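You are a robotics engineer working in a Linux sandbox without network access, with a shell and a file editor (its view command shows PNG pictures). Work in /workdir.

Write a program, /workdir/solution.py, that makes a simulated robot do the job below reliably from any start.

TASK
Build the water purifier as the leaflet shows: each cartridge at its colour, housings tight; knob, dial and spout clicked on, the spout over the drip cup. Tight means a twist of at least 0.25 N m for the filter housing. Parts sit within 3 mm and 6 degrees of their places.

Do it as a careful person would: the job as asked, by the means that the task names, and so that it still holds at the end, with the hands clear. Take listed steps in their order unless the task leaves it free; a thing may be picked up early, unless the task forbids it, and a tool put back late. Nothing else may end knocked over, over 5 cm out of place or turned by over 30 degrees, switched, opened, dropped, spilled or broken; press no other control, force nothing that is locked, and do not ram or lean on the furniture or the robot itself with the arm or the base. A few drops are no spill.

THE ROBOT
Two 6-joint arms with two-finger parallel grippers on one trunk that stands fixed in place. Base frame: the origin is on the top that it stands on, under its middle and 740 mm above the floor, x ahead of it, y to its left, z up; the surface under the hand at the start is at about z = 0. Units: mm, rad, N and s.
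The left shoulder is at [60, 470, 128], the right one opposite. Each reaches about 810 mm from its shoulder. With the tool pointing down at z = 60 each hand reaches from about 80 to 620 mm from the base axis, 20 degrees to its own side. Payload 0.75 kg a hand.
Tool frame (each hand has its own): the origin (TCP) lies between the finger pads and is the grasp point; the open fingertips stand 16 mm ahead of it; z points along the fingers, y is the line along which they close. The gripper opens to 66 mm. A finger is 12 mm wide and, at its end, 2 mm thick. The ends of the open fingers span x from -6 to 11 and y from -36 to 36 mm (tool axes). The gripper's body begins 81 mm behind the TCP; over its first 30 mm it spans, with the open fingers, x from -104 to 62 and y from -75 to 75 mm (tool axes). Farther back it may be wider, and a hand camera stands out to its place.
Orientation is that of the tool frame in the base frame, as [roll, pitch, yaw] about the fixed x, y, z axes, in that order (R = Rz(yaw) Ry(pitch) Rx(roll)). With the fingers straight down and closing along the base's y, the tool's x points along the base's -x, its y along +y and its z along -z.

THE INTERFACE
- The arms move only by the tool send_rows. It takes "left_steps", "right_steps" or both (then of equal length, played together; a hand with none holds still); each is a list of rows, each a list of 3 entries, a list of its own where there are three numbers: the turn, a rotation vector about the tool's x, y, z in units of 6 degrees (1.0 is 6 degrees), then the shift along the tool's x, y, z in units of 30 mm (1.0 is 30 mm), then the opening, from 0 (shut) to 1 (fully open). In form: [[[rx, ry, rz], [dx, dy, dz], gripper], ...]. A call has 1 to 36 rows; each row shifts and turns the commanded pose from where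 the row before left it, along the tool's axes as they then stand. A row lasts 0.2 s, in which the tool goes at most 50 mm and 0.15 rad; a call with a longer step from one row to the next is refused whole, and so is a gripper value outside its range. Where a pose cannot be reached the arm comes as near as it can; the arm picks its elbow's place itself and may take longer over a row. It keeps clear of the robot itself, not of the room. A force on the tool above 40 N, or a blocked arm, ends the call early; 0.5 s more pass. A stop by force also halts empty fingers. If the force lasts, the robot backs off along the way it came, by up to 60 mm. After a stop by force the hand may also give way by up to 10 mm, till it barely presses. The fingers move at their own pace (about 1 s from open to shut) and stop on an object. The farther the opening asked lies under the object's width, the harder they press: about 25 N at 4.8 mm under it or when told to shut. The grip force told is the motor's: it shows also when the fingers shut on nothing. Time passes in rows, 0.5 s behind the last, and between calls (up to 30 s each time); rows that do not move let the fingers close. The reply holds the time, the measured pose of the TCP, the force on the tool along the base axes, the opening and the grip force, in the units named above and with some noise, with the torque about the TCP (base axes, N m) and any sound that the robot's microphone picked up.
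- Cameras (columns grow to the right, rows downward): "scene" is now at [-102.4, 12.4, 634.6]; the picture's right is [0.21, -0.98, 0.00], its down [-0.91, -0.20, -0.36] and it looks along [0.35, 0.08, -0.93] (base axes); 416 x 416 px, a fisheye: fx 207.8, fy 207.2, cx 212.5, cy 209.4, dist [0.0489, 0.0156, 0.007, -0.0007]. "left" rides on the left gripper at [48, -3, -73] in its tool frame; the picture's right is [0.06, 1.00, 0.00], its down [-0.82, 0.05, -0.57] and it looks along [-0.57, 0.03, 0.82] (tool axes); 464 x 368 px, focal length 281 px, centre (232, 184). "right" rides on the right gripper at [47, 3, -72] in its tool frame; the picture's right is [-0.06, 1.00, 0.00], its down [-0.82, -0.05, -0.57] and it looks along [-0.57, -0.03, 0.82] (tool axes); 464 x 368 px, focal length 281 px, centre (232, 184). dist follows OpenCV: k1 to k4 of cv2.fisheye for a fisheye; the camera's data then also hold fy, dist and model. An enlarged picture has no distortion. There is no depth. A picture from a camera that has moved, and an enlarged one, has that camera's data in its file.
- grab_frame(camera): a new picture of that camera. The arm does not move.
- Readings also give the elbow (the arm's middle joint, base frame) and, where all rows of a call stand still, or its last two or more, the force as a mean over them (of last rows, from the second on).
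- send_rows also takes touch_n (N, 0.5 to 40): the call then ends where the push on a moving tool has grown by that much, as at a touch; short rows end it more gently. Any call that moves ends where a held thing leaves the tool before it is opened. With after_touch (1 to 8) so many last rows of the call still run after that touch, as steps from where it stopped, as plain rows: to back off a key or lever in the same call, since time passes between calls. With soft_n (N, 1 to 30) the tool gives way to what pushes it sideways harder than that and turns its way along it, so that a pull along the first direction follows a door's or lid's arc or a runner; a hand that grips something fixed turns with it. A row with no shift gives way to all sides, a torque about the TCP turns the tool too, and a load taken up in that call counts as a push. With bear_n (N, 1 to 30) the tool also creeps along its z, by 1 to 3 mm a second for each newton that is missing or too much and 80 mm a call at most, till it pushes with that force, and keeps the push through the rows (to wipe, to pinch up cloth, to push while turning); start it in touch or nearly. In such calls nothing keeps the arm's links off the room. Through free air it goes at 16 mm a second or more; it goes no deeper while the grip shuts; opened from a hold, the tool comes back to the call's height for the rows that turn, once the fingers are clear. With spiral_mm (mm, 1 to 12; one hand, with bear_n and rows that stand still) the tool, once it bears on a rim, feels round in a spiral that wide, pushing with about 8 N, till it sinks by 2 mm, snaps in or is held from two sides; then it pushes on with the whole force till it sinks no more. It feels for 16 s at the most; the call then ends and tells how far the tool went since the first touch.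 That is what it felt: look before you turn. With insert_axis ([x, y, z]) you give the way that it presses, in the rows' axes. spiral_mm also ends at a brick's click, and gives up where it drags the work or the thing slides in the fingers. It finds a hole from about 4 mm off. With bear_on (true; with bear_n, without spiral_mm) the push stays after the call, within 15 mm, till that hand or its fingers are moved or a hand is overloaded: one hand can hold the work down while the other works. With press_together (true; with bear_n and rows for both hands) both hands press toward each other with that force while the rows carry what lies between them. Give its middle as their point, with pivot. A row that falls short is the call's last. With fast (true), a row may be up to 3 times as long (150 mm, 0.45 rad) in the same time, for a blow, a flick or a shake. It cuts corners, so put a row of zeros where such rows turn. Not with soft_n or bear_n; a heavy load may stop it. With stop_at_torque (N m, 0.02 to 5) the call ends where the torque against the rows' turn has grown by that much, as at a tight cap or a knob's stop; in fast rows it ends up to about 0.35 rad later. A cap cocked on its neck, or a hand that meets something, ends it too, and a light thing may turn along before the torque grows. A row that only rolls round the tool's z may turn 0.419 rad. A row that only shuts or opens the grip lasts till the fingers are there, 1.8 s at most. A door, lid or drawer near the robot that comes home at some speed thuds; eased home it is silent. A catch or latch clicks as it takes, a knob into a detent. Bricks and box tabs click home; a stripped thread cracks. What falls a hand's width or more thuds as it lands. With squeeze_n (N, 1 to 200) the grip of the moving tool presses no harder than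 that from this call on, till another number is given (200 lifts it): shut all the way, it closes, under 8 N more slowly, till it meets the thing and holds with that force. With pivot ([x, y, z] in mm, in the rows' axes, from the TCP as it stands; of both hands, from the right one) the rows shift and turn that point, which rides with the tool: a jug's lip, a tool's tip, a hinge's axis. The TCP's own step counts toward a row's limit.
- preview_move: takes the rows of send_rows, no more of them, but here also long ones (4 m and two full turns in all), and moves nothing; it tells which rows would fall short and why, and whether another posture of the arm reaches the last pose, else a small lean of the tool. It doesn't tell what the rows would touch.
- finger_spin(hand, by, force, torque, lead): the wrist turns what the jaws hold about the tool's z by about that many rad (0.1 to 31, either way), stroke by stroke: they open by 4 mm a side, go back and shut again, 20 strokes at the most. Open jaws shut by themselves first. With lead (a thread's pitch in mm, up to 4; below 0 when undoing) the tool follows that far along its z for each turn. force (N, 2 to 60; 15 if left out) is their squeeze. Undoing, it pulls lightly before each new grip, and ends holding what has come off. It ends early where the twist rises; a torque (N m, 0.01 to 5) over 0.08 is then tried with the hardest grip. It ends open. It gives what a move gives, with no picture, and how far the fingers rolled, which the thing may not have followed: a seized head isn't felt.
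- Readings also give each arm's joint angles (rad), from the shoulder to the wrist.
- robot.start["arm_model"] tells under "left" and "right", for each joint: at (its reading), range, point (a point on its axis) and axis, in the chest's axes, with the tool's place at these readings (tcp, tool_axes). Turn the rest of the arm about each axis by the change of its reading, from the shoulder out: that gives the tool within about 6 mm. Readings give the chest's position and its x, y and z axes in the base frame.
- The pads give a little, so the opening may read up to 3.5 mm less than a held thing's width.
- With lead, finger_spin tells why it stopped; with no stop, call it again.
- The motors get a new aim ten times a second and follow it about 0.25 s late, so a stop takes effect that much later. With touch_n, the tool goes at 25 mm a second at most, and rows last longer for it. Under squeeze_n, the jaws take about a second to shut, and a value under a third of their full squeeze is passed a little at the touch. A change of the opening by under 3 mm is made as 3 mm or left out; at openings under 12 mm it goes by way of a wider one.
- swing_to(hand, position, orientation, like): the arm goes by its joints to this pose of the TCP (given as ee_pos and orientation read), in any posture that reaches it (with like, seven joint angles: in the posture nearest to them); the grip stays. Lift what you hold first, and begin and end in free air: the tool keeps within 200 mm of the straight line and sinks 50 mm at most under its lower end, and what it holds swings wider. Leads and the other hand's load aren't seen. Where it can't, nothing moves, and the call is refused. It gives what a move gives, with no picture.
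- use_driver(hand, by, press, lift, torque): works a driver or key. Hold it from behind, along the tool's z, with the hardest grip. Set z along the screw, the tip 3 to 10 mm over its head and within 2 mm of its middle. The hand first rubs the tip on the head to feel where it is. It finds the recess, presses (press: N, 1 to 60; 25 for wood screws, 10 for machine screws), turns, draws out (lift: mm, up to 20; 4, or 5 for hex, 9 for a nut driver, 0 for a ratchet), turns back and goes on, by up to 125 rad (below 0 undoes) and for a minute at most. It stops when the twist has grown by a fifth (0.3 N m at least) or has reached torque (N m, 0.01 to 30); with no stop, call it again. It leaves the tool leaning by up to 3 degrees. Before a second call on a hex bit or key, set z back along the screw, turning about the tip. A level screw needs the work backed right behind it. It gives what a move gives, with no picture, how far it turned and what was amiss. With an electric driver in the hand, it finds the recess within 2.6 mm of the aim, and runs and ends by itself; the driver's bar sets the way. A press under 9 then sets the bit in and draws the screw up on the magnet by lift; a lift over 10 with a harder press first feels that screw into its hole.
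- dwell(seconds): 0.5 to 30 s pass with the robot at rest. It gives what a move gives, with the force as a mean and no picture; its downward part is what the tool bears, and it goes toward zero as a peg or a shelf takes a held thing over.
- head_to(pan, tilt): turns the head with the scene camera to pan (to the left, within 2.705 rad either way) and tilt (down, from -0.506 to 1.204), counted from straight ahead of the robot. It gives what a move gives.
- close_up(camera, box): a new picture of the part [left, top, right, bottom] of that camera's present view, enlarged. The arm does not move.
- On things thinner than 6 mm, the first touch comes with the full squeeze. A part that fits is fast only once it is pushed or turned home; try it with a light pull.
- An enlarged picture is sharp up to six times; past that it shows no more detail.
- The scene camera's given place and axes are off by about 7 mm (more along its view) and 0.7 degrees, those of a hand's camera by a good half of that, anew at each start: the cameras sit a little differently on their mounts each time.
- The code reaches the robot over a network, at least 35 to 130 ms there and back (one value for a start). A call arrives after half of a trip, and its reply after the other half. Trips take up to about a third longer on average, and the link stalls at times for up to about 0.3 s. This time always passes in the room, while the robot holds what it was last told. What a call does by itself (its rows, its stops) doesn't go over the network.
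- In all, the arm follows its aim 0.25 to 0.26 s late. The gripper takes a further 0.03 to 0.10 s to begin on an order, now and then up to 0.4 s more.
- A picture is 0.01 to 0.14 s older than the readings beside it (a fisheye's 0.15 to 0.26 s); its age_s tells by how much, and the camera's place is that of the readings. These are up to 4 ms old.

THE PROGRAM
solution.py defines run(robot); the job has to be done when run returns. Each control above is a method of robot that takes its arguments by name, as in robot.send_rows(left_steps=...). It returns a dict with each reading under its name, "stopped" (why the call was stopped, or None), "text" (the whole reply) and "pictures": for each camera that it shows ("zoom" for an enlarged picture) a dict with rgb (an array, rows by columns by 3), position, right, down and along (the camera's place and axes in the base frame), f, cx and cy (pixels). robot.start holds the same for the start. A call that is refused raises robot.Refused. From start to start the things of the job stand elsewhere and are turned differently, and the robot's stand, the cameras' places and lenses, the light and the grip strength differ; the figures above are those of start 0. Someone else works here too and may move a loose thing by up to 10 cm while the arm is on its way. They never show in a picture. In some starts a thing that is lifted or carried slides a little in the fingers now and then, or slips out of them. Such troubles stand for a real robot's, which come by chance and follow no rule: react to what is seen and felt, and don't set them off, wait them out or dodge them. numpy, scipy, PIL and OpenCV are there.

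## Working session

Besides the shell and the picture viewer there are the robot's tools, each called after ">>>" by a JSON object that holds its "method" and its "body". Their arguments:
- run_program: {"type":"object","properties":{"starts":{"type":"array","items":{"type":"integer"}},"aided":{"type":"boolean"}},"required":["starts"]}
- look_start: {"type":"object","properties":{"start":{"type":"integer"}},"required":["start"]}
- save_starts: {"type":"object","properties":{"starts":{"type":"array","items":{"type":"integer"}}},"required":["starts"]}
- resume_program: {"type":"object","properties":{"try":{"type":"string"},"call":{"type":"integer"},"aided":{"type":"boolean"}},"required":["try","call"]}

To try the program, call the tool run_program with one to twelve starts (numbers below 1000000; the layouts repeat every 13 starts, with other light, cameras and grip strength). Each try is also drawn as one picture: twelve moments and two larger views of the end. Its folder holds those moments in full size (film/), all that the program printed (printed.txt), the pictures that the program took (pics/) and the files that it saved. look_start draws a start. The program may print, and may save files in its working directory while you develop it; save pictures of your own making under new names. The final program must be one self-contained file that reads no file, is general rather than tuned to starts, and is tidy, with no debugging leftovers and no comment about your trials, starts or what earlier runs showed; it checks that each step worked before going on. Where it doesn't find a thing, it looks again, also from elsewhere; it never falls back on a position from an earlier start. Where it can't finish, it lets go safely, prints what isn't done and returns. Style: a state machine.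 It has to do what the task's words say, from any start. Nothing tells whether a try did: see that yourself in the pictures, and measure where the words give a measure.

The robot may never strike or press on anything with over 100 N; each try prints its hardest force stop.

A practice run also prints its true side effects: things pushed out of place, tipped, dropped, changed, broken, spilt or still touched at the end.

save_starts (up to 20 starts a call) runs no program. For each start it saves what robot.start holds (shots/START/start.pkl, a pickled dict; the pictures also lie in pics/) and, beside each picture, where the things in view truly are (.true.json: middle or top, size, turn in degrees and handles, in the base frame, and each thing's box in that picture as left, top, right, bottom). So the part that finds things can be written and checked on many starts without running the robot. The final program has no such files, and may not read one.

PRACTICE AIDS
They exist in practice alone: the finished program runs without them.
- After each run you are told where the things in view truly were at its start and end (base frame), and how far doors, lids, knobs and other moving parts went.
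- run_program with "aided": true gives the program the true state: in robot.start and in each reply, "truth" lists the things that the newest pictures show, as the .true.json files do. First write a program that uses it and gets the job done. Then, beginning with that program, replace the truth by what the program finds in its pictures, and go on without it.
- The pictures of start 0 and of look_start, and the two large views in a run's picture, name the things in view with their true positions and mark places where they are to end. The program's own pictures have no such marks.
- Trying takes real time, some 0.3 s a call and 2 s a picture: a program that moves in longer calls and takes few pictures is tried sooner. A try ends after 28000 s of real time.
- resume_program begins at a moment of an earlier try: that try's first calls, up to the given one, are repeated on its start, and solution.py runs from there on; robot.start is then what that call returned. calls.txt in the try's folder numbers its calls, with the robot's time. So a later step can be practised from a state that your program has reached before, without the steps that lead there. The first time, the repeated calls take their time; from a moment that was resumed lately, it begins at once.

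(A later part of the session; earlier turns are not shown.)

```bash
cd /workdir/dev; sed -n 1,330p src/20_shapes.py | grep -v "^$" | sed -n '95,300p'
```

```text
    round = False
    half = (162.0, 75.0)
    heads = [np.array([x, 35.0, DECK]) for x in (-115.0, -31.0, 53.0)]
    labels = [np.array([x, -8.0, DECK]) for x in (-115.0, -31.0, 53.0)]
    dial_post = np.array([-115.0, -43.0, DECK])
    knob_post = np.array([49.0, -43.0, DECK])
    stub = np.array([127.0, 35.0, DECK])
    seat = np.array([122.0, -34.0, DECK])
    def __init__(self):
        self.features = [(HEAD, at) for at in self.heads] + [
            (POST, self.dial_post), (POST, self.knob_post), (STUB, self.stub), (SEAT, self.seat)]
        self.bosses = [cylinder(23.4, DECK, DECK + 15, at[:2]) for at in self.heads]
        self.bosses += [cylinder(7.3, DECK, DECK + 30, at[:2]) for at in self.heads]
        self.bosses += [cylinder(8, DECK, DECK + 25, self.stub[:2])]
        self.bosses += [cylinder(4.5, DECK, DECK + 12, at[:2]) for at in (self.dial_post, self.knob_post)]
        self.solids = [box((-162, -75, 0), (162, 75, DECK)), cylinder(30, 0, DECK + 5, self.seat[:2])] + self.bosses
    def edges(self, eye):
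        rows = []
        for i, middle in enumerate(self.labels):
            half, kind = ((32.3, 7.35), DARK_LINE) if i == 0 else ((32.8, 7.85), DARK_INSIDE)
            for out, along, reach, length in sides(half):
                at = middle + out * reach
                rows.append(line_edge(at - along * (length - 1.5), at + along * (length - 1.5), 2.5,
                                      out=out, kind=kind))
        for out, along, reach, length in sides((160.7, 74.4)):
            if eye @ out < reach - 5:
                at = out * reach + UP * (DECK - 1.8)
                rows.append(line_edge(at - along * (length - 10), at + along * (length - 10), 7,
                                      out=-out, weight=0.3, kind=DARK_INSIDE))
        rows = np.concatenate(rows)
        for boss in self.bosses:
            rows = rows[~boss.hides(rows[:, :3], eye, 1.0)]
        rows = [rows]
        for shape, at in self.features:
            rows.append(shape.edges(eye - at))
            rows[-1][:, :3] += at
        return np.concatenate(rows)
class Slab:
    """A square-edged block that lies on z = 0."""
    round = False
    def __init__(self, half_length, half_width, height, pitch=2.5):
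        self.half, self.height, self.pitch = (half_length, half_width), height, pitch
        self.solids = [box((-half_length, -half_width, 0), (half_length, half_width, height))]
        self.centre, self.radius = UP * height / 2, half_width
        self.samples = grid(np.linspace(4 - half_length, half_length - 4, 9),
                            np.linspace(4 - half_width, half_width - 4, 4), [height])
    def edges(self, eye):
        rows = []
        for out, along, reach, length in sides(self.half):
            ends = [out * reach + sign * along * length for sign in (-1, 1)]
            facing = eye @ out > reach
            rows.append(line_edge(*(ends + UP * self.height), self.pitch, weight=0.5 if facing else 1.0))
            if facing:
                rows.append(line_edge(*ends, self.pitch, weight=0.5))
        return np.concatenate(rows)
class SwanNeck:
    """The spout: a socket about z, and a tube that rises from it, arches along x and points down again."""
    round, mark = False, None
    def __init__(self, socket, tube, top, reach, bends, mouth):
        self.socket, self.tube, self.reach = socket, tube, reach
        self.radius, self.height = reach / 2 + socket.radius, top + tube
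        self.centre, self.size = np.array([reach / 2, 0, top / 2]), np.hypot(2 * self.radius, self.height)
        arc = np.linspace(0, np.pi / 2, 9)
        corner = np.stack([1 - np.cos(arc), 0 * arc, np.sin(arc) - 1], 1)
        line = np.vstack([(0, 0, socket.height), corner * bends[0] + (0, 0, top),
                          corner[::-1] * (-bends[1], 0, bends[1]) + (reach, 0, top), (reach, 0, mouth)])
        run = np.r_[0, np.cumsum(np.linalg.norm(np.diff(line, axis=0), axis=1))]
        self.middle = np.stack([np.interp(np.linspace(0, run[-1], 90), run, c) for c in line.T], 1)
        self.samples = np.vstack([socket.samples[::4], self.middle[::3]])
        self.solids = self.blinds = socket.solids + [
            rod(line[a], line[b], tube + 1) for a, b in ((0, 1), (1, 5), (5, 9), (9, 10), (10, 14), (14, 18), (18, 19))]
    def edges(self, eye):
        along = unit(np.gradient(self.middle, axis=0))
        out = np.cross(along, unit(eye - self.middle))
        plain = np.linalg.norm(out, axis=1) > 0.3
        rows = [edge_rows(self.middle + side * self.tube * unit(out), along)[plain] for side in (-1, 1)]
        rows = np.concatenate(rows + [self.socket.edges(eye)])
        sight = unit(eye - rows[:, :3])[:, None]
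        gap = self.middle - rows[:, None, :3]
        ahead = (gap * sight).sum(-1)
        behind_tube = (ahead > 2) & ((gap ** 2).sum(-1) - ahead ** 2 < (self.tube - 0.6) ** 2)
        return rows[~behind_tube.any(1)]
class About:
    """A shape whose frame is shifted to another of its points."""
    round = False
    def __init__(self, shape, point):
        self.shape, self.point = shape, point
    def edges(self, eye):
        rows = self.shape.edges(eye + self.point)
        rows[:, :3] -= self.point
        return rows
class Fingers:
    """Both fingers at an opening, in the tool's frame."""
    round = False
    tip_near, tip_far = np.array([8.4, 0.25, 16.0]), np.array([-2.05, 0.2, 16.0])
    outer_near, inner_far = np.array([13.4, 12.5, -10.0]), np.array([-15.2, 3.9, -20.0])
    def __init__(self, opening):
        self.opening = opening
    def corners(self, points, side):
        return (np.array(points, float) + Y_AXIS * self.opening / 2) * (1, side, 1)
    def edges(self, eye):
        rows = []
        for side in (-1, 1):
            a, b, c, d = self.corners([self.outer_near, self.tip_near, self.tip_far, self.inner_far], side)
            inward = -side * Y_AXIS
            rows += [line_edge(a, b + 0.1 * (a - b), 1.0, out=X_AXIS, kind=DARK_INSIDE),
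                     line_edge(b + 0.1 * (c - b), c + 0.1 * (b - c), 0.7, out=inward, kind=DARK_INSIDE),
                     line_edge(c + 0.05 * (d - c), d, 1.3, out=inward, kind=DARK_INSIDE)]
        return np.concatenate(rows)
    def hulls(self):
        root = [(24, 2, -42), (24, 23, -42), (-24, 2, -42), (-24, 23, -42), (26, 3, -52), (26, 24, -52),
                (-26, 3, -52), (-26, 24, -52)]
        tip = [self.tip_near, self.tip_far, self.tip_near + 1.5 * Y_AXIS, self.outer_near, self.inner_far]
        carrier = [(27 * np.cos(a), y, 27 * np.sin(a) - 50) for a in np.arange(-1, 5) * 35 * DEG for y in (11, 50)]
        slide = grid((-22, 22), (3, 52), (-52, -78))
        return [self.corners(points, side) for points in (root + tip, carrier, slide) for side in (-1, 1)]
RING = Lathe([(24.8, 0, 0), (28.7, 0, 0), (29.5, 0.8, 0), (29.5, 4.2, 0), (28.7, 5, 0), (24.8, 5, 0), (24, 4.2, 0),
              (24, 0.8, 0)], DARK_INSIDE, within=(26.8, 2.5, 2.5))
CARTRIDGE = Lathe([(7.6, 0, 0.5), (19.3, 0, 0), (19.9, 1, 0), (19.8, 94.7, 0.7), (7.6, 94.7, 1)], within=(15, 4, 91))
NUT = Lathe([(23.9, 0, 0.5), (29.3, 0, 0.5), (29.3, 14, 0.5), (23.9, 14, 1)])
HOLLOW = Lathe([(0, 14, -1), (23.7, 14, -1), (23.7, 105.6, 0.7), (21.4, 108, 0), (0, 108, -1)])
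HOUSING = ClearLathe([(0, 14, -1), (27, 14, -1), (27, 107, 0), (26.2, 110, 0), (24, 112.2, 0), (21, 113, 0),
                      (0, 113, -1)], HOLLOW, NUT, within=(20, 35, 104))
DIAL = Lathe([(0, 0, 0), (19.7, 0, 0), (19.7, 12.4, 0.3), (18.5, 14, 0.3), (0, 14, 0)], pitch=2, within=(16, 4, 12),
             mark=(-1, 1, 8, 0.2))
KNOB = Lathe([(0, 0, 0), (14.6, 0, 0), (14.6, 18.3, 0.3), (13.5, 20, 0.3), (0, 20, 0)], pitch=1.7, within=(11, 4, 17),
             mark=(-1, 1, 8, 0.2))
CUP = Lathe([(0, 0, 0), (26, 0, 0), (27, 1, 0), (27, 22, 1), (24.1, 22, 1), (24.1, 17, 0.3), (20.9, 17, 0.5),
             (20.9, 5, 0.3), (0, 5, 0)], within=(21, 3, 14), mark=(1, 16, 25, 0.12))
GRILLE = Lathe([(0, 0, 0), (22, 0, 0), (23.5, 1.5, 0), (23.5, 9, 0.7), (0, 9, 0)], within=(20.5, 7, 9),
               mark=(1, 1, 16, 0.3))
COLLAR = Lathe([(9.5, 0, 0), (18, 0, 0), (18, 8, 0.5), (16, 10, 0.5), (9.5, 10, 1)], pitch=1.7, within=(13.5, 8, 10),
               mark=(1, 13.5, 17.2, 0.07))
SOCKET = Lathe([(0, 0, 0), (11, 0, 0), (11, 29, 0.5), (10.4, 30.2, 0.5), (5, 30.2, -1), (0, 30.2, 0)], pitch=2,
               within=(7, 4, 27))
SPOUT = SwanNeck(SOCKET, tube=4.85, top=120.0, reach=68.0, bends=(37.0, 21.0), mouth=74.0)
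RING_BOARD = Slab(125, 30.5, 7, pitch=5)
PEG_BLOCK = Slab(32, 28, 10)
SPOUT_ON_PEG = pose_of(turn(1, 3.5 * DEG), (-12.5, 0, 12))
SPOUT_LOOSE = pose_of(turn(1, 5 * DEG), (-1.5, 0, -0.8))  # how it sags when it is let go on its stub
PEG_TOP = 37.0
RIBS = 14.0  # the height at which the rings lie on their board
RING_BOARD.solids.append(box((-125, -16, 0), (125, 16, RIBS - 1)))
BASE = PurifierBase()
# ------------------------------------------------------------------- parts
@dataclass(frozen=True)
class Hold:
    """A way to take a part."""
    height: float      # over its foot, where the pads meet its axis
    past: float = 0.0  # how far the fingertips reach beyond that point
    cost: float = 0.0
    sides: int = 1     # from how many sides, evenly spread
    out: float = 0.0   # how far that point lies off the axis, which makes for a poor push
@dataclass(frozen=True, eq=False)
class Kind:
    """A kind of part: how it is held and how it goes on."""
    shape: object
    width: float  # between the fingers
    holds: tuple
    rest: float   # height of its foot over the deck when it is home
    entry: float  # how far above that it first meets what it goes on
    drop: float = 0.0  # how far over its rest it is let go
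    wall: float = 0.0  # radius at which it is taken by its wall
    straddle: float = 0.0  # the opening with which the fingertips come to push it home
    clicks: bool = False
    long: bool = False  # whether the hand that holds it sees too little of it
SEAL = Kind(RING, 5.5, (Hold(1.2),), rest=0, entry=16, drop=14, wall=27, straddle=52)
FILTER = Kind(CARTRIDGE, 40, (Hold(80, 8), Hold(60, 8, 0.3)), rest=16, entry=14)
BOWL = Kind(HOUSING, 54, (Hold(95, 8), Hold(65, 8, 0.3)), rest=5, entry=106, drop=10, long=True)
MONTH_DIAL = Kind(DIAL, 39.5, (Hold(3),), rest=3, entry=9, straddle=20, clicks=True)
FLOW_KNOB = Kind(KNOB, 29.5, (Hold(6),), rest=3, entry=9, straddle=13, clicks=True)
DRIP_CUP = Kind(CUP, 54, (Hold(9),), rest=0, entry=5)
DRIP_GRILLE = Kind(GRILLE, 47, (Hold(4.5), Hold(6.5, cost=0.6)), rest=16, entry=6, drop=2, straddle=36)
SPOUT_COLLAR = Kind(COLLAR, 36, (Hold(2),), rest=0, entry=25)
SWAN_NECK = Kind(SPOUT, 10, (Hold(88, 13, 0, 2), Hold(52, 11, 0.4, 24), Hold(52, 5, 0.8, 24),
                             Hold(120, 13, 0.2, 2, out=38)), rest=10.3, entry=15, clicks=True, long=True)
# Colours, as the ranges of lightness and of blueness against the table.
WHITE = (0.33, 2.0), (-0.25, 0.12)
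PALE = (0.1, 2.0), (-0.2, 0.1)
GREY = (-0.9, -0.1), (-0.08, 0.12)
BLACK = (-4.0, -0.55), (-0.8, 0.25)
BLUE = (-0.8, 0.5), (0.6, 3.0)
CLEAR = (-0.45, 0.25), (0.05, 0.45)
ORANGE = (-0.8, 0.5), (-4.0, -1.25)
WOOD = (-0.9, 0.3), (-1.25, -0.45)
CHROME = (-1.5, 2.0), (-0.45, -0.025)
```

```bash
cd /workdir/dev; cat src/40_arm.py | grep -v "^$" | grep -v "#dev"
```

```text
# -------------------------------------------------------------------- arms
UPPER_ARM, ELBOW_BEND = np.hypot(300, 59.55), np.arctan2(59.55, 300)
FOREARM, HAND = 300.0, 199.7
FULL_OPENING = 66.0
WAIST_LIMIT = 1.37  # about here the shoulder meets the trunk
TOOL_IN_LINK = np.array([[0.0, 0, 1], [0, 1, 0], [-1, 0, 0]])
POINTING_DOWN = np.diag([-1.0, 1, -1])
PINCH = np.array([3.0, 0.0, 16.0])  # the middle between the fingertips, in the tool's frame
TIP_POINTS, FINGER_POINTS = 24, 84  # so many of the hand's points lie on the fingertips and on the fingers
# By how much (rad) each joint stays behind its aim.
SAG, SAG_PER_MM = np.array([0, 4, -10, 0, 0, 0]) / 1000, np.array([0, -5e-5, 0, 0, 0, 0])
FRICTION = np.array([4.6, 10, 7, 3, 3, 4]) / 1000
STIFFNESS = np.array([43, 265, 227, 78, 37, 10.4]) * 1000  # of the joints, in N mm / rad
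class Trouble(Exception):
    """A step did not work; the state machine decides what to try next."""
def tool_axes(bearing, lean):
    """Fingers level with each other, pointing down and leaning toward the bearing."""
    return turn(2, bearing) @ turn(1, -np.asarray(lean, float)) @ POINTING_DOWN
def hand_points(opening):
    """Points on the hand's surface in the tool's frame; the fingers come first."""
    fingers = []
    for z, back, front, inner, outer in ((16, -2, 8.5, 0, 2), (6, -6, 11, 0.5, 6.5), (-6, -10, 14, 1, 11),
                                         (-20, -15, 18, 2, 16), (-34, -21, 22, 3, 21), (-48, -26, 27, 3, 24),
                                         (-64, -22, 22, 3, 24)):
        fingers += [(x, side * (opening / 2 + y), z) for side in (-1, 1) for x in (back, (back + front) / 2, front)
                    for y in (inner, outer)]
    bar = grid((-21, 1, 23), np.linspace(-75, 75, 9), (-72, -102))
    camera = grid((26, 42, 62), (-9, 9), (-71, -92))
    block = [(x, y, z) for x, z in ((-36, -80), (-62, -103), (-78, -96), (-95, -89), (-113, -118), (-72, -137))
             for y in (-22, 0, 22)]
    wrist = [(33 * np.cos(a), 33 * np.sin(a), z) for z in (-125, -160, -195, -225) for a in np.arange(6) * 60 * DEG]
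    return np.concatenate([fingers, bar, camera, block, wrist])
class Arm:
    """One arm with its camera. Joints and poses are the true ones unless named as read or aimed."""
    def __init__(self, rig, side):
        self.rig, self.side = rig, side
        start = rig.reading
        model = start["arm_model"][side]
        self.sign = np.sign(model["axis"][0][2])
        self.shoulder = self.told_shoulder = np.add(model["point"][1], start["chest position"])
        self.limits = np.delete(model["range"], 2, 0)
        self.limits[0] = np.clip(self.limits[0], -2.0, WAIST_LIMIT)
        self.offsets = np.zeros(6)
        picture = start["pictures"][side]
        self.told_mount = inverse(self.read_pose) @ camera_pose(picture)
        self.mount = self.told_mount
        self.focal = picture["f"]
        self.size = np.array(picture["rgb"].shape[1::-1])
        self.jaw = 1.0
        self.aim = self.read_joints
        self.aim_known = False
        self.drift, self.friction = np.zeros(6), FRICTION
    # kinematics
    def links(self, q):
        """The elbow, the wrist and the tool's pose."""
        q = np.moveaxis(np.asarray(q, float), -1, 0)
        waist = turn(2, self.sign * q[0])
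        elbow = self.shoulder + (waist @ turn(1, q[1] + ELBOW_BEND))[..., 2] * UPPER_ARM
        forearm = waist @ turn(1, q[1] + q[2] - np.pi / 2)
        wrist = elbow + forearm[..., 0] * FOREARM
        hand = forearm @ turn(0, self.sign * q[3]) @ turn(1, q[4]) @ turn(0, self.sign * q[5])
        return elbow, wrist, pose_of(hand @ TOOL_IN_LINK, wrist + hand[..., 0] * HAND)
    def forward(self, q):
        return self.links(q)[2]
    def told(self, q):
        """The tool's pose as the robot reckons it from read joints."""
        return shifted(self.forward(q), self.told_shoulder - self.shoulder)
    def solve(self, pose):
        """Joints for tool poses, and how much room (rad) they leave to every limit; below 0: out of reach."""
        d = pose[..., :3, 3] - pose[..., :3, 2] * HAND - self.shoulder
        reach = np.linalg.norm(d, axis=-1)
        waist = np.arctan2(d[..., 1], d[..., 0])
        raised = np.arccos(np.clip((UPPER_ARM ** 2 + reach ** 2 - FOREARM ** 2) / (2 * UPPER_ARM * reach), -1, 1))
        bent = np.arccos(np.clip((reach ** 2 - UPPER_ARM ** 2 - FOREARM ** 2) / (2 * UPPER_ARM * FOREARM), -1, 1))
        shoulder = np.arctan2(np.hypot(d[..., 0], d[..., 1]), d[..., 2]) - raised - ELBOW_BEND
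        elbow = bent + ELBOW_BEND
        forearm = turn(2, waist) @ turn(1, shoulder + elbow - np.pi / 2)
        m = np.swapaxes(forearm, -1, -2) @ pose[..., :3, :3] @ TOOL_IN_LINK.T
        q = np.stack([self.sign * waist, shoulder, elbow, self.sign * np.arctan2(m[..., 1, 0], -m[..., 2, 0]),
                      np.arccos(np.clip(m[..., 0, 0], -1, 1)), self.sign * np.arctan2(m[..., 0, 1], m[..., 0, 2])], -1)
        read = q - self.offsets
        room = np.minimum(read - self.limits[:, 0], self.limits[:, 1] - read).min(-1) - 0.04
        return q, np.min([room, bent - 0.2, np.minimum(q, read)[..., 4] - 0.2, 2.4 - np.abs(q[..., 3])], 0)
    def joint_step(self, q, pose, target):
        """The small change of joints that moves the tool from the pose to the target."""
        scale = np.array([150, 150, 150, 1, 1, 1])
        here = self.forward(q)
        slopes = np.stack([step_between(here, t) for t in self.forward(q + 1e-5 * np.eye(6))], 1) * 1e5
        slopes *= scale[:, None]
        return np.linalg.solve(slopes.T @ slopes + 100 * np.eye(6), slopes.T @ (step_between(pose, target) * scale))
    def levers(self, q, point):
        """How far a point of the tool moves with each joint (3 x 6, mm / rad)."""
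        return ((self.forward(q + 1e-5 * np.eye(6)) - self.forward(q))[:, :3] @ np.r_[point, 1]).T * 1e5
    def pushing(self, pose, force):
        """The joints to aim at for the fingertips to push with a force, if something holds them at the pose."""
        q = self.solve(pose)[0]
        return q + force @ self.levers(q, PINCH) / STIFFNESS
    def outline(self):
        """Sets of points whose hulls hold the arm."""
        elbow, wrist, tool = self.links(self.joints)
        cube = grid(*[(-42, 42)] * 3)
        hand = Fingers(self.opening).hulls() + [hand_points(self.opening)[FINGER_POINTS:]]
        return [np.vstack([self.shoulder + cube, elbow + cube]), np.vstack([elbow + cube, wrist + cube])] + [
            carry(tool, points) for points in hand]
    def solids(self):
        elbow, wrist, tool = self.links(self.joints)
        side = self.opening / 2
        hand = [box((-113, -75, -137), (62, 75, -70)), box((-27, -side - 50, -70), (27, side + 50, -25)),
                box((-15, -side - 16, -25), (18, side + 16, 16)), cylinder(42, -HAND - 40, -100)]
        return [rod(self.shoulder, elbow, 48), rod(elbow, wrist, 42)] + [solid.placed(tool) for solid in hand]
    # readings
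    def reads(self, name):
        return self.rig.reading[f"{self.side}_{name}"]
    @property
    def read_pose(self):
        return pose_of(Rotation.from_euler("xyz", self.reads("orientation")).as_matrix(), self.reads("ee_pos"))
    @property
    def read_joints(self):
        q = np.delete(self.reads("joint angles"), 2)
        return q + self.joint_step(q, self.told(q), self.read_pose)
    @property
    def joints(self):
        return self.read_joints + self.offsets
    @property
    def pose(self):
        return self.forward(self.joints)
    @property
    def opening(self):
        return self.reads("grip_width")
    # motion
    def lag(self, q, way):
        """How far the aim must lead joints that move in the given ways, against weight and friction."""
        lever = np.linalg.norm(self.links(q)[1][:2] - self.shoulder[:2])
        return SAG + lever * SAG_PER_MM + self.friction * way + self.drift
    def send(self, rows, **options):
        """Plays rows. Returns why they were stopped, or None."""
        self.rig.take(self.rig.robot.send_rows(**{f"{self.side}_steps": rows}, **options))
        reply = self.rig.reading
        return reply["stopped"] or ("out of reach" if "out of reach" in reply["text"] else None)
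    def rest(self):
        """Aims the joints afresh at where they stand, after a call that left the aim unknown."""
        self.aim = self.read_joints
        aim = self.aim + self.lag(self.aim, 0)
        pose = self.told(aim)
        try:
            self.rig.take(self.rig.robot.swing_to(
                hand=self.side, position=pose[:3, 3].tolist(), like=np.insert(aim, 2, 0).tolist(),
                orientation=Rotation.from_matrix(pose[:3, :3]).as_euler("xyz").tolist()))
            self.aim, self.aim_known = aim, True
        except self.rig.robot.Refused:
            self.aim_known = False
    def press(self, pushes, done=lambda: False):
        """Pushes on what holds the hand up with one force after another, till it is done, and eases off again.
        Where the force is well over the joints' friction, the readings keep it straight."""
        trim = np.zeros(3)
        for push in pushes:
            stopped = self.follow([self.pushing(self.pose, push + trim)] * 4, free=False, relax=False)
            if stopped or done():
                break
            trim = np.clip(trim + 0.6 * (push + self.reads("contact_force")) * (push[2] < -12), -12, 12)
        self.ease()
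    @property
    def outward(self):
        return unit((self.pose[:3, 3] - self.shoulder) * (1, 1, 0))
    def ease(self):
        self.follow([self.joints] * 2, free=False)
    def follow(self, path, free=True, relax=True, **options):
        """Plays a path of joints, one row each, and takes the aim's lead back at its end if it is to relax.
        A move through free air also tells how the aim has drifted. Returns why it was stopped, or None."""
        start = last = self.read_joints
        way, aims = np.zeros(6), [self.aim]
        for i, q in enumerate(np.asarray(path) - self.offsets):
            moves = np.abs(q - last) > 7e-4
            way, last = np.where(moves, np.sign(q - last), way), np.where(moves, q, last)
            self.drift = self.drift * (0.87 if i else 1)
            aims.append(last + self.lag(last, way))
        if relax:
            aims += [aims[-1]] * 2 + [last + self.lag(last, 0)]
        rows = []
        poses = self.forward(aims)
        for before, after in zip(poses, poses[1:]):
            step = step_between(np.eye(4), inverse(before) @ after)
            parts = int(max(np.linalg.norm(step[:3]) / 0.145, np.linalg.norm(step[3:]) / 48)) + 1
            for i in range(parts):
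                shift = rotation(-step[:3] * i / parts) @ step[3:] / parts
                rows.append([(step[:3] / parts / (6 * DEG)).tolist(), (shift / 30).tolist(), self.jaw])
        for some in np.array_split(np.arange(len(rows)), -(-len(rows) // 36)):
            stopped = self.send([rows[i] for i in some], **options)
            if stopped:
                self.rest()
                return stopped
        self.aim = aims[-1]
        if free:
            now = self.read_joints
            went = np.where(way != 0, way, np.sign(now - start) * (np.abs(now - start) > 0.0015))
            miss = np.clip(last - now + self.friction * (way - went) / 2, -0.012, 0.012)
            self.drift = self.drift + 0.7 * miss * np.abs(went)
            self.friction = np.clip(self.friction + 0.04 * miss * way, 0.6 * FRICTION, 1.4 * FRICTION)
        return None
    def line(self, target, speed):
        """Joints along the straight way to a tool pose, a row's travel apart."""
        start = self.pose
        step = step_between(start, target)
        count = int(max(np.linalg.norm(step[3:]) / (speed * 0.2), np.linalg.norm(step[:3]) / 0.08)) + 1
        path, room = self.solve(nudged(start, np.arange(1, count + 1)[:, None] / count * step))
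        if room.min() < -0.17 or np.abs(np.diff([self.joints, *path], axis=0)).max() > 0.8:
            raise Trouble("a straight move leaves the arm's reach")
        return path
    def glide(self, target, speed=80, **options):
        stopped = self.follow(self.line(target, speed), **options)
        if stopped:
            raise Trouble(f"the {self.side} arm was stopped: {stopped}")
    def settle(self, target, within, point=PINCH, upright=1.0, tries=8):
        """Works against the joints' friction till a point of the tool is where the target has it.
        upright tells how much a miss in height counts."""
        for attempt in range(tries + 1):
            q = self.joints
            miss = carry(target, point) - carry(self.pose, point)
            blocked = np.abs(self.drift).max() > 0.024
            askew = np.linalg.norm(step_between(self.pose, target)[:3]) > 0.015
            if np.linalg.norm(miss * (1, 1, upright)) < within and not askew or attempt == tries or blocked:
                return np.linalg.norm(miss)
            step = self.joint_step(q, self.pose, target)
            if not askew:
                slopes = self.levers(q, point).T[:3]
                step = np.r_[np.linalg.solve(slopes @ slopes.T + 400 * np.eye(3), slopes @ miss), 0, 0, 0]
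                step[np.abs(step) < 8e-4] = 0
            stopped = self.follow([q + step], relax=False)
            if stopped:
                raise Trouble(f"the {self.side} arm was stopped: {stopped}")
    def travel(self, corners):
        """Runs through a list of joints, easing in and out."""
        corners = np.array(corners)
        dense = np.concatenate([np.linspace(a, b, 25, endpoint=False) for a, b in zip(corners, corners[1:])]
                               + [corners[-1:]])
        poses = self.forward(dense)
        shift = np.linalg.norm(np.diff(poses[:, :3, 3], axis=0), axis=1) / 42
        spin = Rotation.from_matrix(np.swapaxes(poses[:-1, :3, :3], 1, 2) @ poses[1:, :3, :3]).magnitude() / 0.13
        clock = np.r_[0, np.cumsum(np.max([shift, spin, np.abs(np.diff(dense, axis=0)).max(1) / 0.17], 0))]
        pace = np.ones(int(clock[-1]) + 3)
        pace[[0, -1]], pace[[1, -2]] = 0.3, np.minimum(pace[[1, -2]], 0.7)
        ticks = np.cumsum(pace) / pace.sum() * clock[-1]
        stopped = self.follow(np.stack([np.interp(ticks, clock, joint) for joint in dense.T], 1))
        if stopped:
            raise Trouble(f"the {self.side} arm was stopped: {stopped}")
    def set_jaw(self, opening, squeeze=200):
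        self.jaw = float(np.clip(opening / FULL_OPENING, 0, 1))
        self.send([[[0, 0, 0], [0, 0, 0], self.jaw]], squeeze_n=squeeze)
    # pictures
    def look(self, around=None, zoom=1.0):
        """A picture of the hand camera with the fingers masked; enlarged around a point if asked."""
        if around is None or zoom <= 1:
            picture = self.rig.robot.grab_frame(camera=self.side)["pictures"][self.side]
        else:
            c = carry(inverse(self.pose @ self.mount), around)
            half = self.size / 2 / zoom
            middle = np.clip(self.size / 2 + self.focal * c[:2] / max(c[2], 1), half, self.size - half)
            window = np.round(np.r_[middle - half, middle + half]).astype(int).tolist()
            picture = self.rig.robot.close_up(camera=self.side, box=window)["pictures"]["zoom"]
        read = camera_pose(picture) @ inverse(self.told_mount)
        self.rig.take({f"{self.side}_ee_pos": read[:3, 3],
                       f"{self.side}_orientation": Rotation.from_matrix(read[:3, :3]).as_euler("xyz")})
        pose = self.pose
        view = View(picture["rgb"], picture["f"], (picture["cx"], picture["cy"]), pose @ self.mount)
        for hull in Fingers(self.opening).hulls():
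            view.cover(carry(pose, hull), 3 + view.f / 140)
        return view
    def close_look(self, middle, size):
        """A wide picture, and an enlarged one of a thing unless it fills the wide one."""
        zoom = min(0.95 * np.linalg.norm(middle - carry(self.pose, self.mount[:3, 3])) / size, 4)
        return [self.look()] + ([self.look(middle, zoom)] if zoom > 1.3 else [])
def camera_pose(picture):
    axes = np.stack([picture["right"], picture["down"], picture["along"]], 1)
    return pose_of(Rotation.from_matrix(axes).as_matrix(), picture["position"])
class Rig:
    """The robot and its newest readings."""
    def __init__(self, robot):
        self.robot = robot
        self.reading = dict(robot.start)
        self.sounds = []
        self.arms = [Arm(self, side) for side in ("left", "right")]
    def take(self, reply):
        self.reading.update(reply)
        for line in reply.get("text", "").splitlines():
            if line.startswith("heard:"):
                self.sounds += line[6:].replace(",", " ").split()
```

```bash
cd /workdir/dev; cat mont.py | head -30; ls ../runs/053_start82 | grep "^v1\(08\|09\|17\|18\)" | tr '\n' ' '; echo; ls ../runs/053_start74 | grep "^v0\(80\|81\|82\|89\|90\)" | tr '\n' ' '; echo;  ls ../runs/053_start79 | grep "^v10\(4\|5\|8\)" | tr '\n' ' '; sed -n 1,94p src/20_shapes.py | grep -v "^$" | tail -32
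```

```text
import sys,glob
from PIL import Image, ImageDraw
def mont(fs,cols=4,out='/tmp/a.png',scale=1.0,label=True):
    ims=[Image.open(f).convert('RGB') if isinstance(f,str) else (Image.fromarray(f) if not isinstance(f,Image.Image) else f) for f in fs]
    if scale!=1: ims=[m.resize((int(m.width*scale),int(m.height*scale)),Image.LANCZOS) for m in ims]
    w=max(m.width for m in ims);h=max(m.height for m in ims)
    cols=min(cols,len(ims))
    W=Image.new('RGB',(w*cols,h*((len(ims)+cols-1)//cols)))
    d=ImageDraw.Draw(W)
    for i,m in enumerate(ims):
        W.paste(m,((i%cols)*w,(i//cols)*h))
        if label: d.text(((i%cols)*w+2,(i//cols)*h+2),fs[i].split('/')[-1][:-4] if isinstance(fs[i],str) else str(i),fill=(255,255,0))
    W.save(out)
if __name__=='__main__':
    mont(sys.argv[3:],int(sys.argv[1]),scale=float(sys.argv[2]))
v1083_base.jpg v1095_base.jpg v1096_grip.jpg v1096_side.jpg v1171_base.jpg v1172_grip.jpg v1172_side.jpg v1174_base.jpg v1186_base.jpg v1187_grip.jpg v1187_side.jpg 
v0807_base.jpg v0819_base.jpg v0820_grip.jpg v0820_side.jpg v0891_base.jpg v0892_grip.jpg v0892_side.jpg v0894_base.jpg v0906_base.jpg v0907_grip.jpg v0907_side.jpg 
v1044_base.jpg v1045_grip.jpg v1045_side.jpg v1047_base.jpg v1058_base.jpg v1059_grip.jpg v1059_side.jpg v1089_sight.jpg     def edges(self, eye):
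        rows = []
        away, bearing = np.hypot(eye[0], eye[1]), np.arctan2(eye[1], eye[0])
        for i, (r, z, plain) in enumerate(self.profile):
            before, after = self.normals[i - 1], self.normals[i]
            if r > 0 and plain >= 0:
                a = np.linspace(0, 2 * np.pi, max(12, int(2 * np.pi * r / self.pitch)), endpoint=False)
                out = np.stack([np.cos(a), np.sin(a), 0 * a], 1)
                sight = np.stack([out @ eye - r, np.full(len(a), eye[2] - z)], 1)
                faces = (sight @ before > 0).astype(int) + (sight @ after > 0)
                convex = before[0] * after[1] - before[1] * after[0] > 0
                outline = (faces == 1) & convex
                weight = np.where(outline, 1.0, plain * (faces == 2))
                outer = outline & (r >= self.radius - 2)
                circle = edge_rows(r * out + z * UP, np.cross(UP, out), out, weight, self.kind * outer)
                rows.append(circle[weight > 0])
            r2, z2 = self.profile[(i + 1) % len(self.profile), :2]
            if after[0] > 0.9 and z2 - z > self.pitch:
                reach = (r - after[1] * (eye[2] - z) / after[0]) / max(away, 1e-6)
                for side in (-1, 1) if abs(reach) < 1 else ():
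                    a = bearing + side * np.arccos(reach)
                    out = np.array([np.cos(a), np.sin(a), 0])
                    rows.append(line_edge(r * out + z * UP, r2 * out + z2 * UP, self.pitch, out=out,
                                          kind=self.kind * (r >= self.radius - 2)))
        rows = np.concatenate(rows)
        return rows[~self.hidden(rows[:, :3], eye)]
class ClearLathe(Lathe):
    """A clear turned shape on an opaque nut. The edges of the nut and of the hollow show through it."""
    def __init__(self, profile, hollow, nut, within):
        super().__init__(profile, within=within)
        self.hollow, self.nut = hollow, nut
        self.solids, self.blinds = self.solids + nut.solids, nut.blinds
```

```bash
cd /workdir/dev; cat src/30_vision.py | grep -v "^$" | grep -v "#dev"
```

```text
# ------------------------------------------------------------------ vision
def look_up(image, pixels):
    """Bilinear samples of an image at pixel positions of any shape."""
    flat = (pixels.reshape(-1, 2) - 0.5).astype(np.float32)
    padded = np.resize(flat, (-(-len(flat) // 1024), 1024, 2)) if len(flat) else np.zeros((1, 1, 2), np.float32)
    values = cv2.remap(image, padded, None, cv2.INTER_LINEAR, borderMode=cv2.BORDER_CONSTANT)
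    return values.reshape((-1,) + image.shape[2:])[:len(flat)].reshape(pixels.shape[:-1] + image.shape[2:])
def blurred(image, sigma):
    return cv2.GaussianBlur(image, (0, 0), sigma)
class View:
    """A pinhole picture, the pose of its camera and a mask of the pixels that show the room."""
    def __init__(self, rgb, f, centre, pose, free=None):
        self.rgb = np.asarray(rgb, np.float32)
        self.f, self.centre, self.pose = f, np.array(centre, float), pose
        self.free = np.ones(self.rgb.shape[:2], np.float32) if free is None else free
        self.free[:3], self.free[-3:], self.free[:, :3], self.free[:, -3:] = 0, 0, 0, 0
        self.cache = {}
    @property
    def eye(self):
        return self.pose[:3, 3]
    def project(self, points):
        c = (points - self.eye) @ self.pose[:3, :3]
        depth = np.maximum(c[..., 2], 1.0)
        return self.centre + self.f * c[..., :2] / depth[..., None], depth
    def rays(self, pixels):
        flat = (pixels - self.centre) / self.f
        return np.concatenate([flat, np.ones_like(flat[..., :1])], -1) @ self.pose[:3, :3].T
    def shows(self, points):
        return look_up(self.free, self.project(points)[0]) > 0.99
    def cover(self, points, margin):
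        """Masks the outline of the points out."""
        pixels = np.clip(self.project(points)[0], -2e4, 2e4)
        hull = cv2.convexHull(pixels.astype(np.int32))
        cv2.fillConvexPoly(self.free, hull, 0)
        cv2.polylines(self.free, [hull], True, 0, 2 * int(margin) + 1)
        self.cache = {}
    def slopes(self, sigma):
        """Per pixel: the colour gradient's energy, its doubled direction (two values),
        the brightness gradient (two values), the brightness, and the energy of mere grain."""
        soft = blurred(self.rgb, sigma)
        gx, gy = (cv2.Sobel(soft, -1, 1 - i, i, scale=1 / 8) for i in (0, 1))
        xx, yy, xy = (gx * gx).mean(2), (gy * gy).mean(2), (gx * gy).mean(2)
        grain = 5 * np.percentile((xx + yy)[self.free > 0][::7], 35) + (0.35 / sigma) ** 2
        return (np.dstack([xx + yy, xx - yy, 2 * xy]) * self.free[..., None],
                np.dstack([gx.mean(2), gy.mean(2), soft.mean(2)]), grain)
    def fine_slopes(self):
        if "fine" not in self.cache:
            self.cache["fine"] = self.slopes(1.0)
        return self.cache["fine"]
    def directions(self, sigma):
        """Per pixel, whatever the contrast: the edge's doubled and its signed direction."""
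        if sigma not in self.cache:
            energy, bright, grain = self.slopes(sigma)
            scale = energy[..., :1] + np.float32(grain)
            self.cache[sigma] = np.dstack([energy[..., 1:] / scale,
                                           bright[..., :2] / np.sqrt(scale) * self.free[..., None]])
        return self.cache[sigma]
def in_picture(view, poses, edges):
    """Pixels, depths and unit normals (out of the dark side) of a shape's edges at one or more poses."""
    relative = inverse(view.pose) @ poses
    axes = np.swapaxes(relative[..., :3, :3], -1, -2).astype(np.float32)
    points = edges[:, :3].astype(np.float32) @ axes + relative[..., None, :3, 3].astype(np.float32)
    depth = np.maximum(points[..., 2:], 1.0)
    flat = points[..., :2] / depth
    along, out = (edges[:, i:i + 3].astype(np.float32) @ axes for i in (3, 6))
    along, out = along[..., :2] - flat * along[..., 2:], out[..., :2] - flat * out[..., 2:]
    normal = unit(np.stack([along[..., 1], -along[..., 0]], -1))
    normal *= np.where((normal * out).sum(-1, keepdims=True) < 0, -1, 1)
    return view.centre + view.f * flat, depth[..., 0], normal
def doubled(normal):
    return np.stack([normal[..., 0] ** 2 - normal[..., 1] ** 2, 2 * normal[..., 0] * normal[..., 1]], -1)
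def agreement(view, shape, poses, sigma, count):
    """How well the picture's edges run along the shape's, for many poses at once (at most 1)."""
    poses = poses.copy()
    eyes = np.einsum("nji,nj->ni", poses[:, :3, :3], view.eye - poses[:, :3, 3])
    if shape.round:
        poses[:, :3, :3] = poses[:, :3, :3] @ turn(2, np.arctan2(eyes[:, 1], eyes[:, 0]))
        eyes = np.stack([np.hypot(eyes[:, 0], eyes[:, 1]), 0 * eyes[:, 0], eyes[:, 2]], 1)
    keys = np.round(unit(eyes) * 5).astype(int) @ (1, 16, 256)
    scores = np.zeros(len(poses))
    for key in np.unique(keys):
        members = np.flatnonzero(keys == key)
        edges = shape.edges(eyes[members].mean(0))
        edges = edges[edges[:, 10] != DARK_LINE]
        shares = np.cumsum(edges[:, 9]) / edges[:, 9].sum()
        edges = edges[np.searchsorted(shares, (np.arange(count) + 0.5) / count)]
        for some in np.array_split(members, 1 + len(members) * count // 50000):
            pixels, _, normal = in_picture(view, poses[some], edges)
            found = look_up(view.directions(sigma), pixels)
            score = (found[..., :2] * doubled(normal)).sum(-1)
            wrong_way = (edges[:, 10] == DARK_INSIDE) & ((found[..., 2:] * normal).sum(-1) < 0)
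            scores[some] = np.where(wrong_way, 0, np.maximum(score, -0.2)).mean(1)
    return scores
def promising(view, shape, poses, sigma):
    """The poses that a rough look at the picture does not rule out."""
    if len(poses) <= 3000:
        return poses
    return poses[np.argsort(-agreement(view, shape, poses, sigma, 20))[:max(3000, len(poses) // 25)]]
def best_poses(view, shape, poses, sigma, wanted, apart):
    """The few poses out of many that agree best with the picture, each unlike the better ones."""
    poses = promising(view, shape, poses, sigma)
    if not len(poses):
        return []
    poses = poses[np.argsort(-agreement(view, shape, poses, sigma, 100))]
    marks = poses[:, :3, 3:] + poses[:, :3, :3] @ np.diag([0.0 if shape.round else 60.0, 0.0, 60.0])
    chosen, left = [], np.ones(len(poses), bool)
    while left.any() and len(chosen) < wanted:
        i = np.argmax(left)
        chosen.append(pose_of(Rotation.from_matrix(poses[i, :3, :3]).as_matrix(), poses[i, :3, 3]))
        left &= np.linalg.norm(marks - marks[i], axis=1).max(1) > apart
    return chosen
@dataclass
class Fit:
    """A shape's pose and how well a picture bears it out."""
    pose: np.ndarray
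    found: float = 0.0    # the share of its visible edges that were found there
    outline: float = 0.0  # the same for its outline alone
    worst: float = 0.0    # the same for the direction of edges in which the fewest were found
    visible: float = 0.0  # the share of its edges that is visible
    information: np.ndarray = field(default_factory=lambda: np.zeros((6, 6)))
    @property
    def evenness(self):
        """1 if edges were found all round; less if they mostly run one way, as along any straight border."""
        return min(self.worst / (0.55 * self.found + 1e-9), 1)
def edge_candidates(view, edges, pixels, normal, reach):
    """For each edge point: the offsets (px) along its normal of the best few edges, and their strengths."""
    energy, bright, grain = view.fine_slopes()
    step = 0.5 if reach < 8 else 1.0
    offsets = span(reach + 1, step)
    line = pixels[:, None] + offsets[:, None] * normal[:, None]
    found, shade = look_up(energy, line), look_up(bright, line)
    aligned = (found[..., 1:] * doubled(normal)[:, None]).sum(-1)
    height = np.sqrt(np.maximum(found[..., 0] + aligned, 0) / 2)
    strength = np.maximum(aligned, 0) / (found[..., 0] + grain)
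    rising = (shade[..., :2] * normal[:, None]).sum(-1) > 0
    strength[(edges[:, 10:] == DARK_INSIDE) & ~rising] = 0
    thin = edges[:, 10] == DARK_LINE
    height[thin] = -shade[thin, :, 2]
    k = int(2 / step)
    dip = np.roll(shade[thin, :, 2], k, 1) + np.roll(shade[thin, :, 2], -k, 1) - 2 * shade[thin, :, 2]
    strength[thin] = np.maximum(dip, 0) ** 2 / (dip ** 2 + 16 * grain)
    before, here, after = height[:, :-2], height[:, 1:-1], height[:, 2:]
    places = offsets[1:-1] + step * 0.5 * (after - before) / np.maximum(2 * here - before - after, 1e-6)
    strength = (strength[:, 1:-1] * ((here > before) & (here >= after))) ** 2
    contrast = np.where(thin[:, None], 1.0, here) * (strength > 0)
    strength *= (contrast / np.maximum(contrast.max(1, keepdims=True), 1e-6)) ** 0.3
    best = np.argsort(-strength, 1)[:, :5]
    strength = np.take_along_axis(strength, best, 1)
    return np.take_along_axis(places, best, 1) * (strength > 0), strength
def fit_shape(views, shape, pose, spread, reach, blockers=(), expected=None, axes=np.eye(3)):
    """Moves a shape till its edges lie on those of the pictures.
    spread: how far it may turn (three angles) and shift (three lengths) from the expected pose,
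    about and along the given axes. reach: how far off its edges may be at first, in mm."""
    expected = pose if expected is None else expected
    both = np.kron(np.eye(2), axes)
    prior = both @ np.diag(1 / np.square(spread)) @ both.T
    result = Fit(pose)
    for reach in [reach * 0.55 ** i for i in range(int(np.log(max(reach, 0.6) / 0.6) / 0.6) + 1)] + [0.0]:
        measured, total = [], 0.0
        for view in views:
            edges = shape.edges(carry(inverse(pose), view.eye))
            total += edges[:, 9].sum()
            edges = edges[view.shows(carry(pose, edges[:, :3]))]
            for solid in blockers:
                edges = edges[~solid.hides(carry(pose, edges[:, :3]), view.eye, 1.5)]
            if len(edges) < 6:
                continue
            pixels, depth, normal = in_picture(view, pose, edges)
            scale = view.f / np.median(depth)
            width = np.clip(reach * scale / 2, max(0.8, 0.15 * scale), 25)
            places, strength = edge_candidates(view, edges, pixels, normal, 2.5 * width)
            measured.append((view, edges, pixels, normal, places, strength, width, np.hypot(1.0, 0.2 * scale)))
        if not measured:
            return Fit(pose)
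        for _ in range(4):
            information, pull, found, visible = np.zeros((6, 6)), np.zeros(6), np.zeros(8), np.full(8, 1e-9)
            for view, edges, pixels, normal, places, strength, width, noise in measured:
                points = carry(pose, edges[:, :3])
                now, depth = view.project(points)
                misses = places - ((now - pixels) * normal).sum(1, keepdims=True)
                belief = strength * np.exp(-0.5 * (misses / width) ** 2)
                sure = belief.sum(1) / (belief.sum(1) + 0.15)
                miss = (belief * misses).sum(1) / (belief.sum(1) + 1e-9)
                lean = -((now - view.centre) * normal).sum(1, keepdims=True)
                slope = np.hstack([normal * view.f, lean]) / depth[:, None] @ view.pose[:3, :3].T
                jacobian = np.hstack([np.cross(points - pose[:3, 3], slope), slope])
                weighted = jacobian.T * (edges[:, 9] * sure / max(noise, width / 2) ** 2)
                information += weighted @ jacobian
                pull += weighted @ miss
                sectors = (normal @ turn(2, np.arange(6) * 30 * DEG)[:, :2, 0].T).T ** 4
                weights = np.vstack([edges[:, 9], edges[:, 9] == 1, edges[:, 9] * sectors])
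                found += weights @ np.minimum(belief.max(1) / 0.5, 1)
                visible += weights.sum(1)
            pose = nudged(pose, np.linalg.solve(information + prior, pull + prior @ step_between(pose, expected)))
        shares = found / visible
        result = Fit(pose, *shares[:2], shares[2:].min(), visible[0] / total, information)
    return result
def shows_other_end(view, shape, pose):
    """Whether the end of a marked shape that faces the camera is not the one that the pose would have there."""
    marked, inner, outer, least = shape.mark
    facing = unit(carry(inverse(pose), view.eye) - shape.centre)[2]
    spokes = turn(2, np.arange(36) * 10 * DEG)[:, None, :, 0] * np.arange(inner, outer, 0.3)[:, None]
    spokes = carry(pose, spokes + UP * shape.height * (facing > 0))
    spokes = spokes[view.shows(spokes).all(1)]
    if abs(facing) < 0.3 or len(spokes) < 12:
        return False
    shades = np.log(look_up(blurred(view.rgb.min(2) + view.rgb.mean(2), 1.5), view.project(spokes)[0]) + 16)
    contrast = np.median(np.abs(shades[:, 6:] - shades[:, :-6]).max(1))
    return (contrast > least) != (facing * marked > 0)
def seek_shape(views, shape, poses, spread, blockers=(), axes=np.eye(3), likely=()):
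    """The fit of a shape near one of many poses; near a likely one unless it fits clearly better elsewhere."""
    starts = [(pose, reach, 0.1) for pose in likely for reach in (2.5, 0.8)]
    starts += [(pose, 2.5, 0.0) for pose in best_poses(views[0], shape, poses, 1.0, 10, 2.5)]
    fits = [(fit_shape(views, shape, pose, spread, reach, blockers, axes=axes), bonus) for pose, reach, bonus in starts]
    return max(fits, key=lambda pair: 0.8 * pair[0].outline + 0.2 * pair[0].found + pair[1])[0]
```

```bash
cd /workdir/dev; R=../runs/053_start; python3 mont.py 3 0.85 ${R}82/v1095_base.jpg ${R}82/v1096_side.jpg ${R}82/v1096_grip.jpg ${R}74/v0819_base.jpg ${R}74/v0820_side.jpg ${R}74/v0820_grip.jpg ${R}79/v1058_base.jpg ${R}79/v1059_side.jpg ${R}79/v1059_grip.jpg
```

```text
(no output)
```

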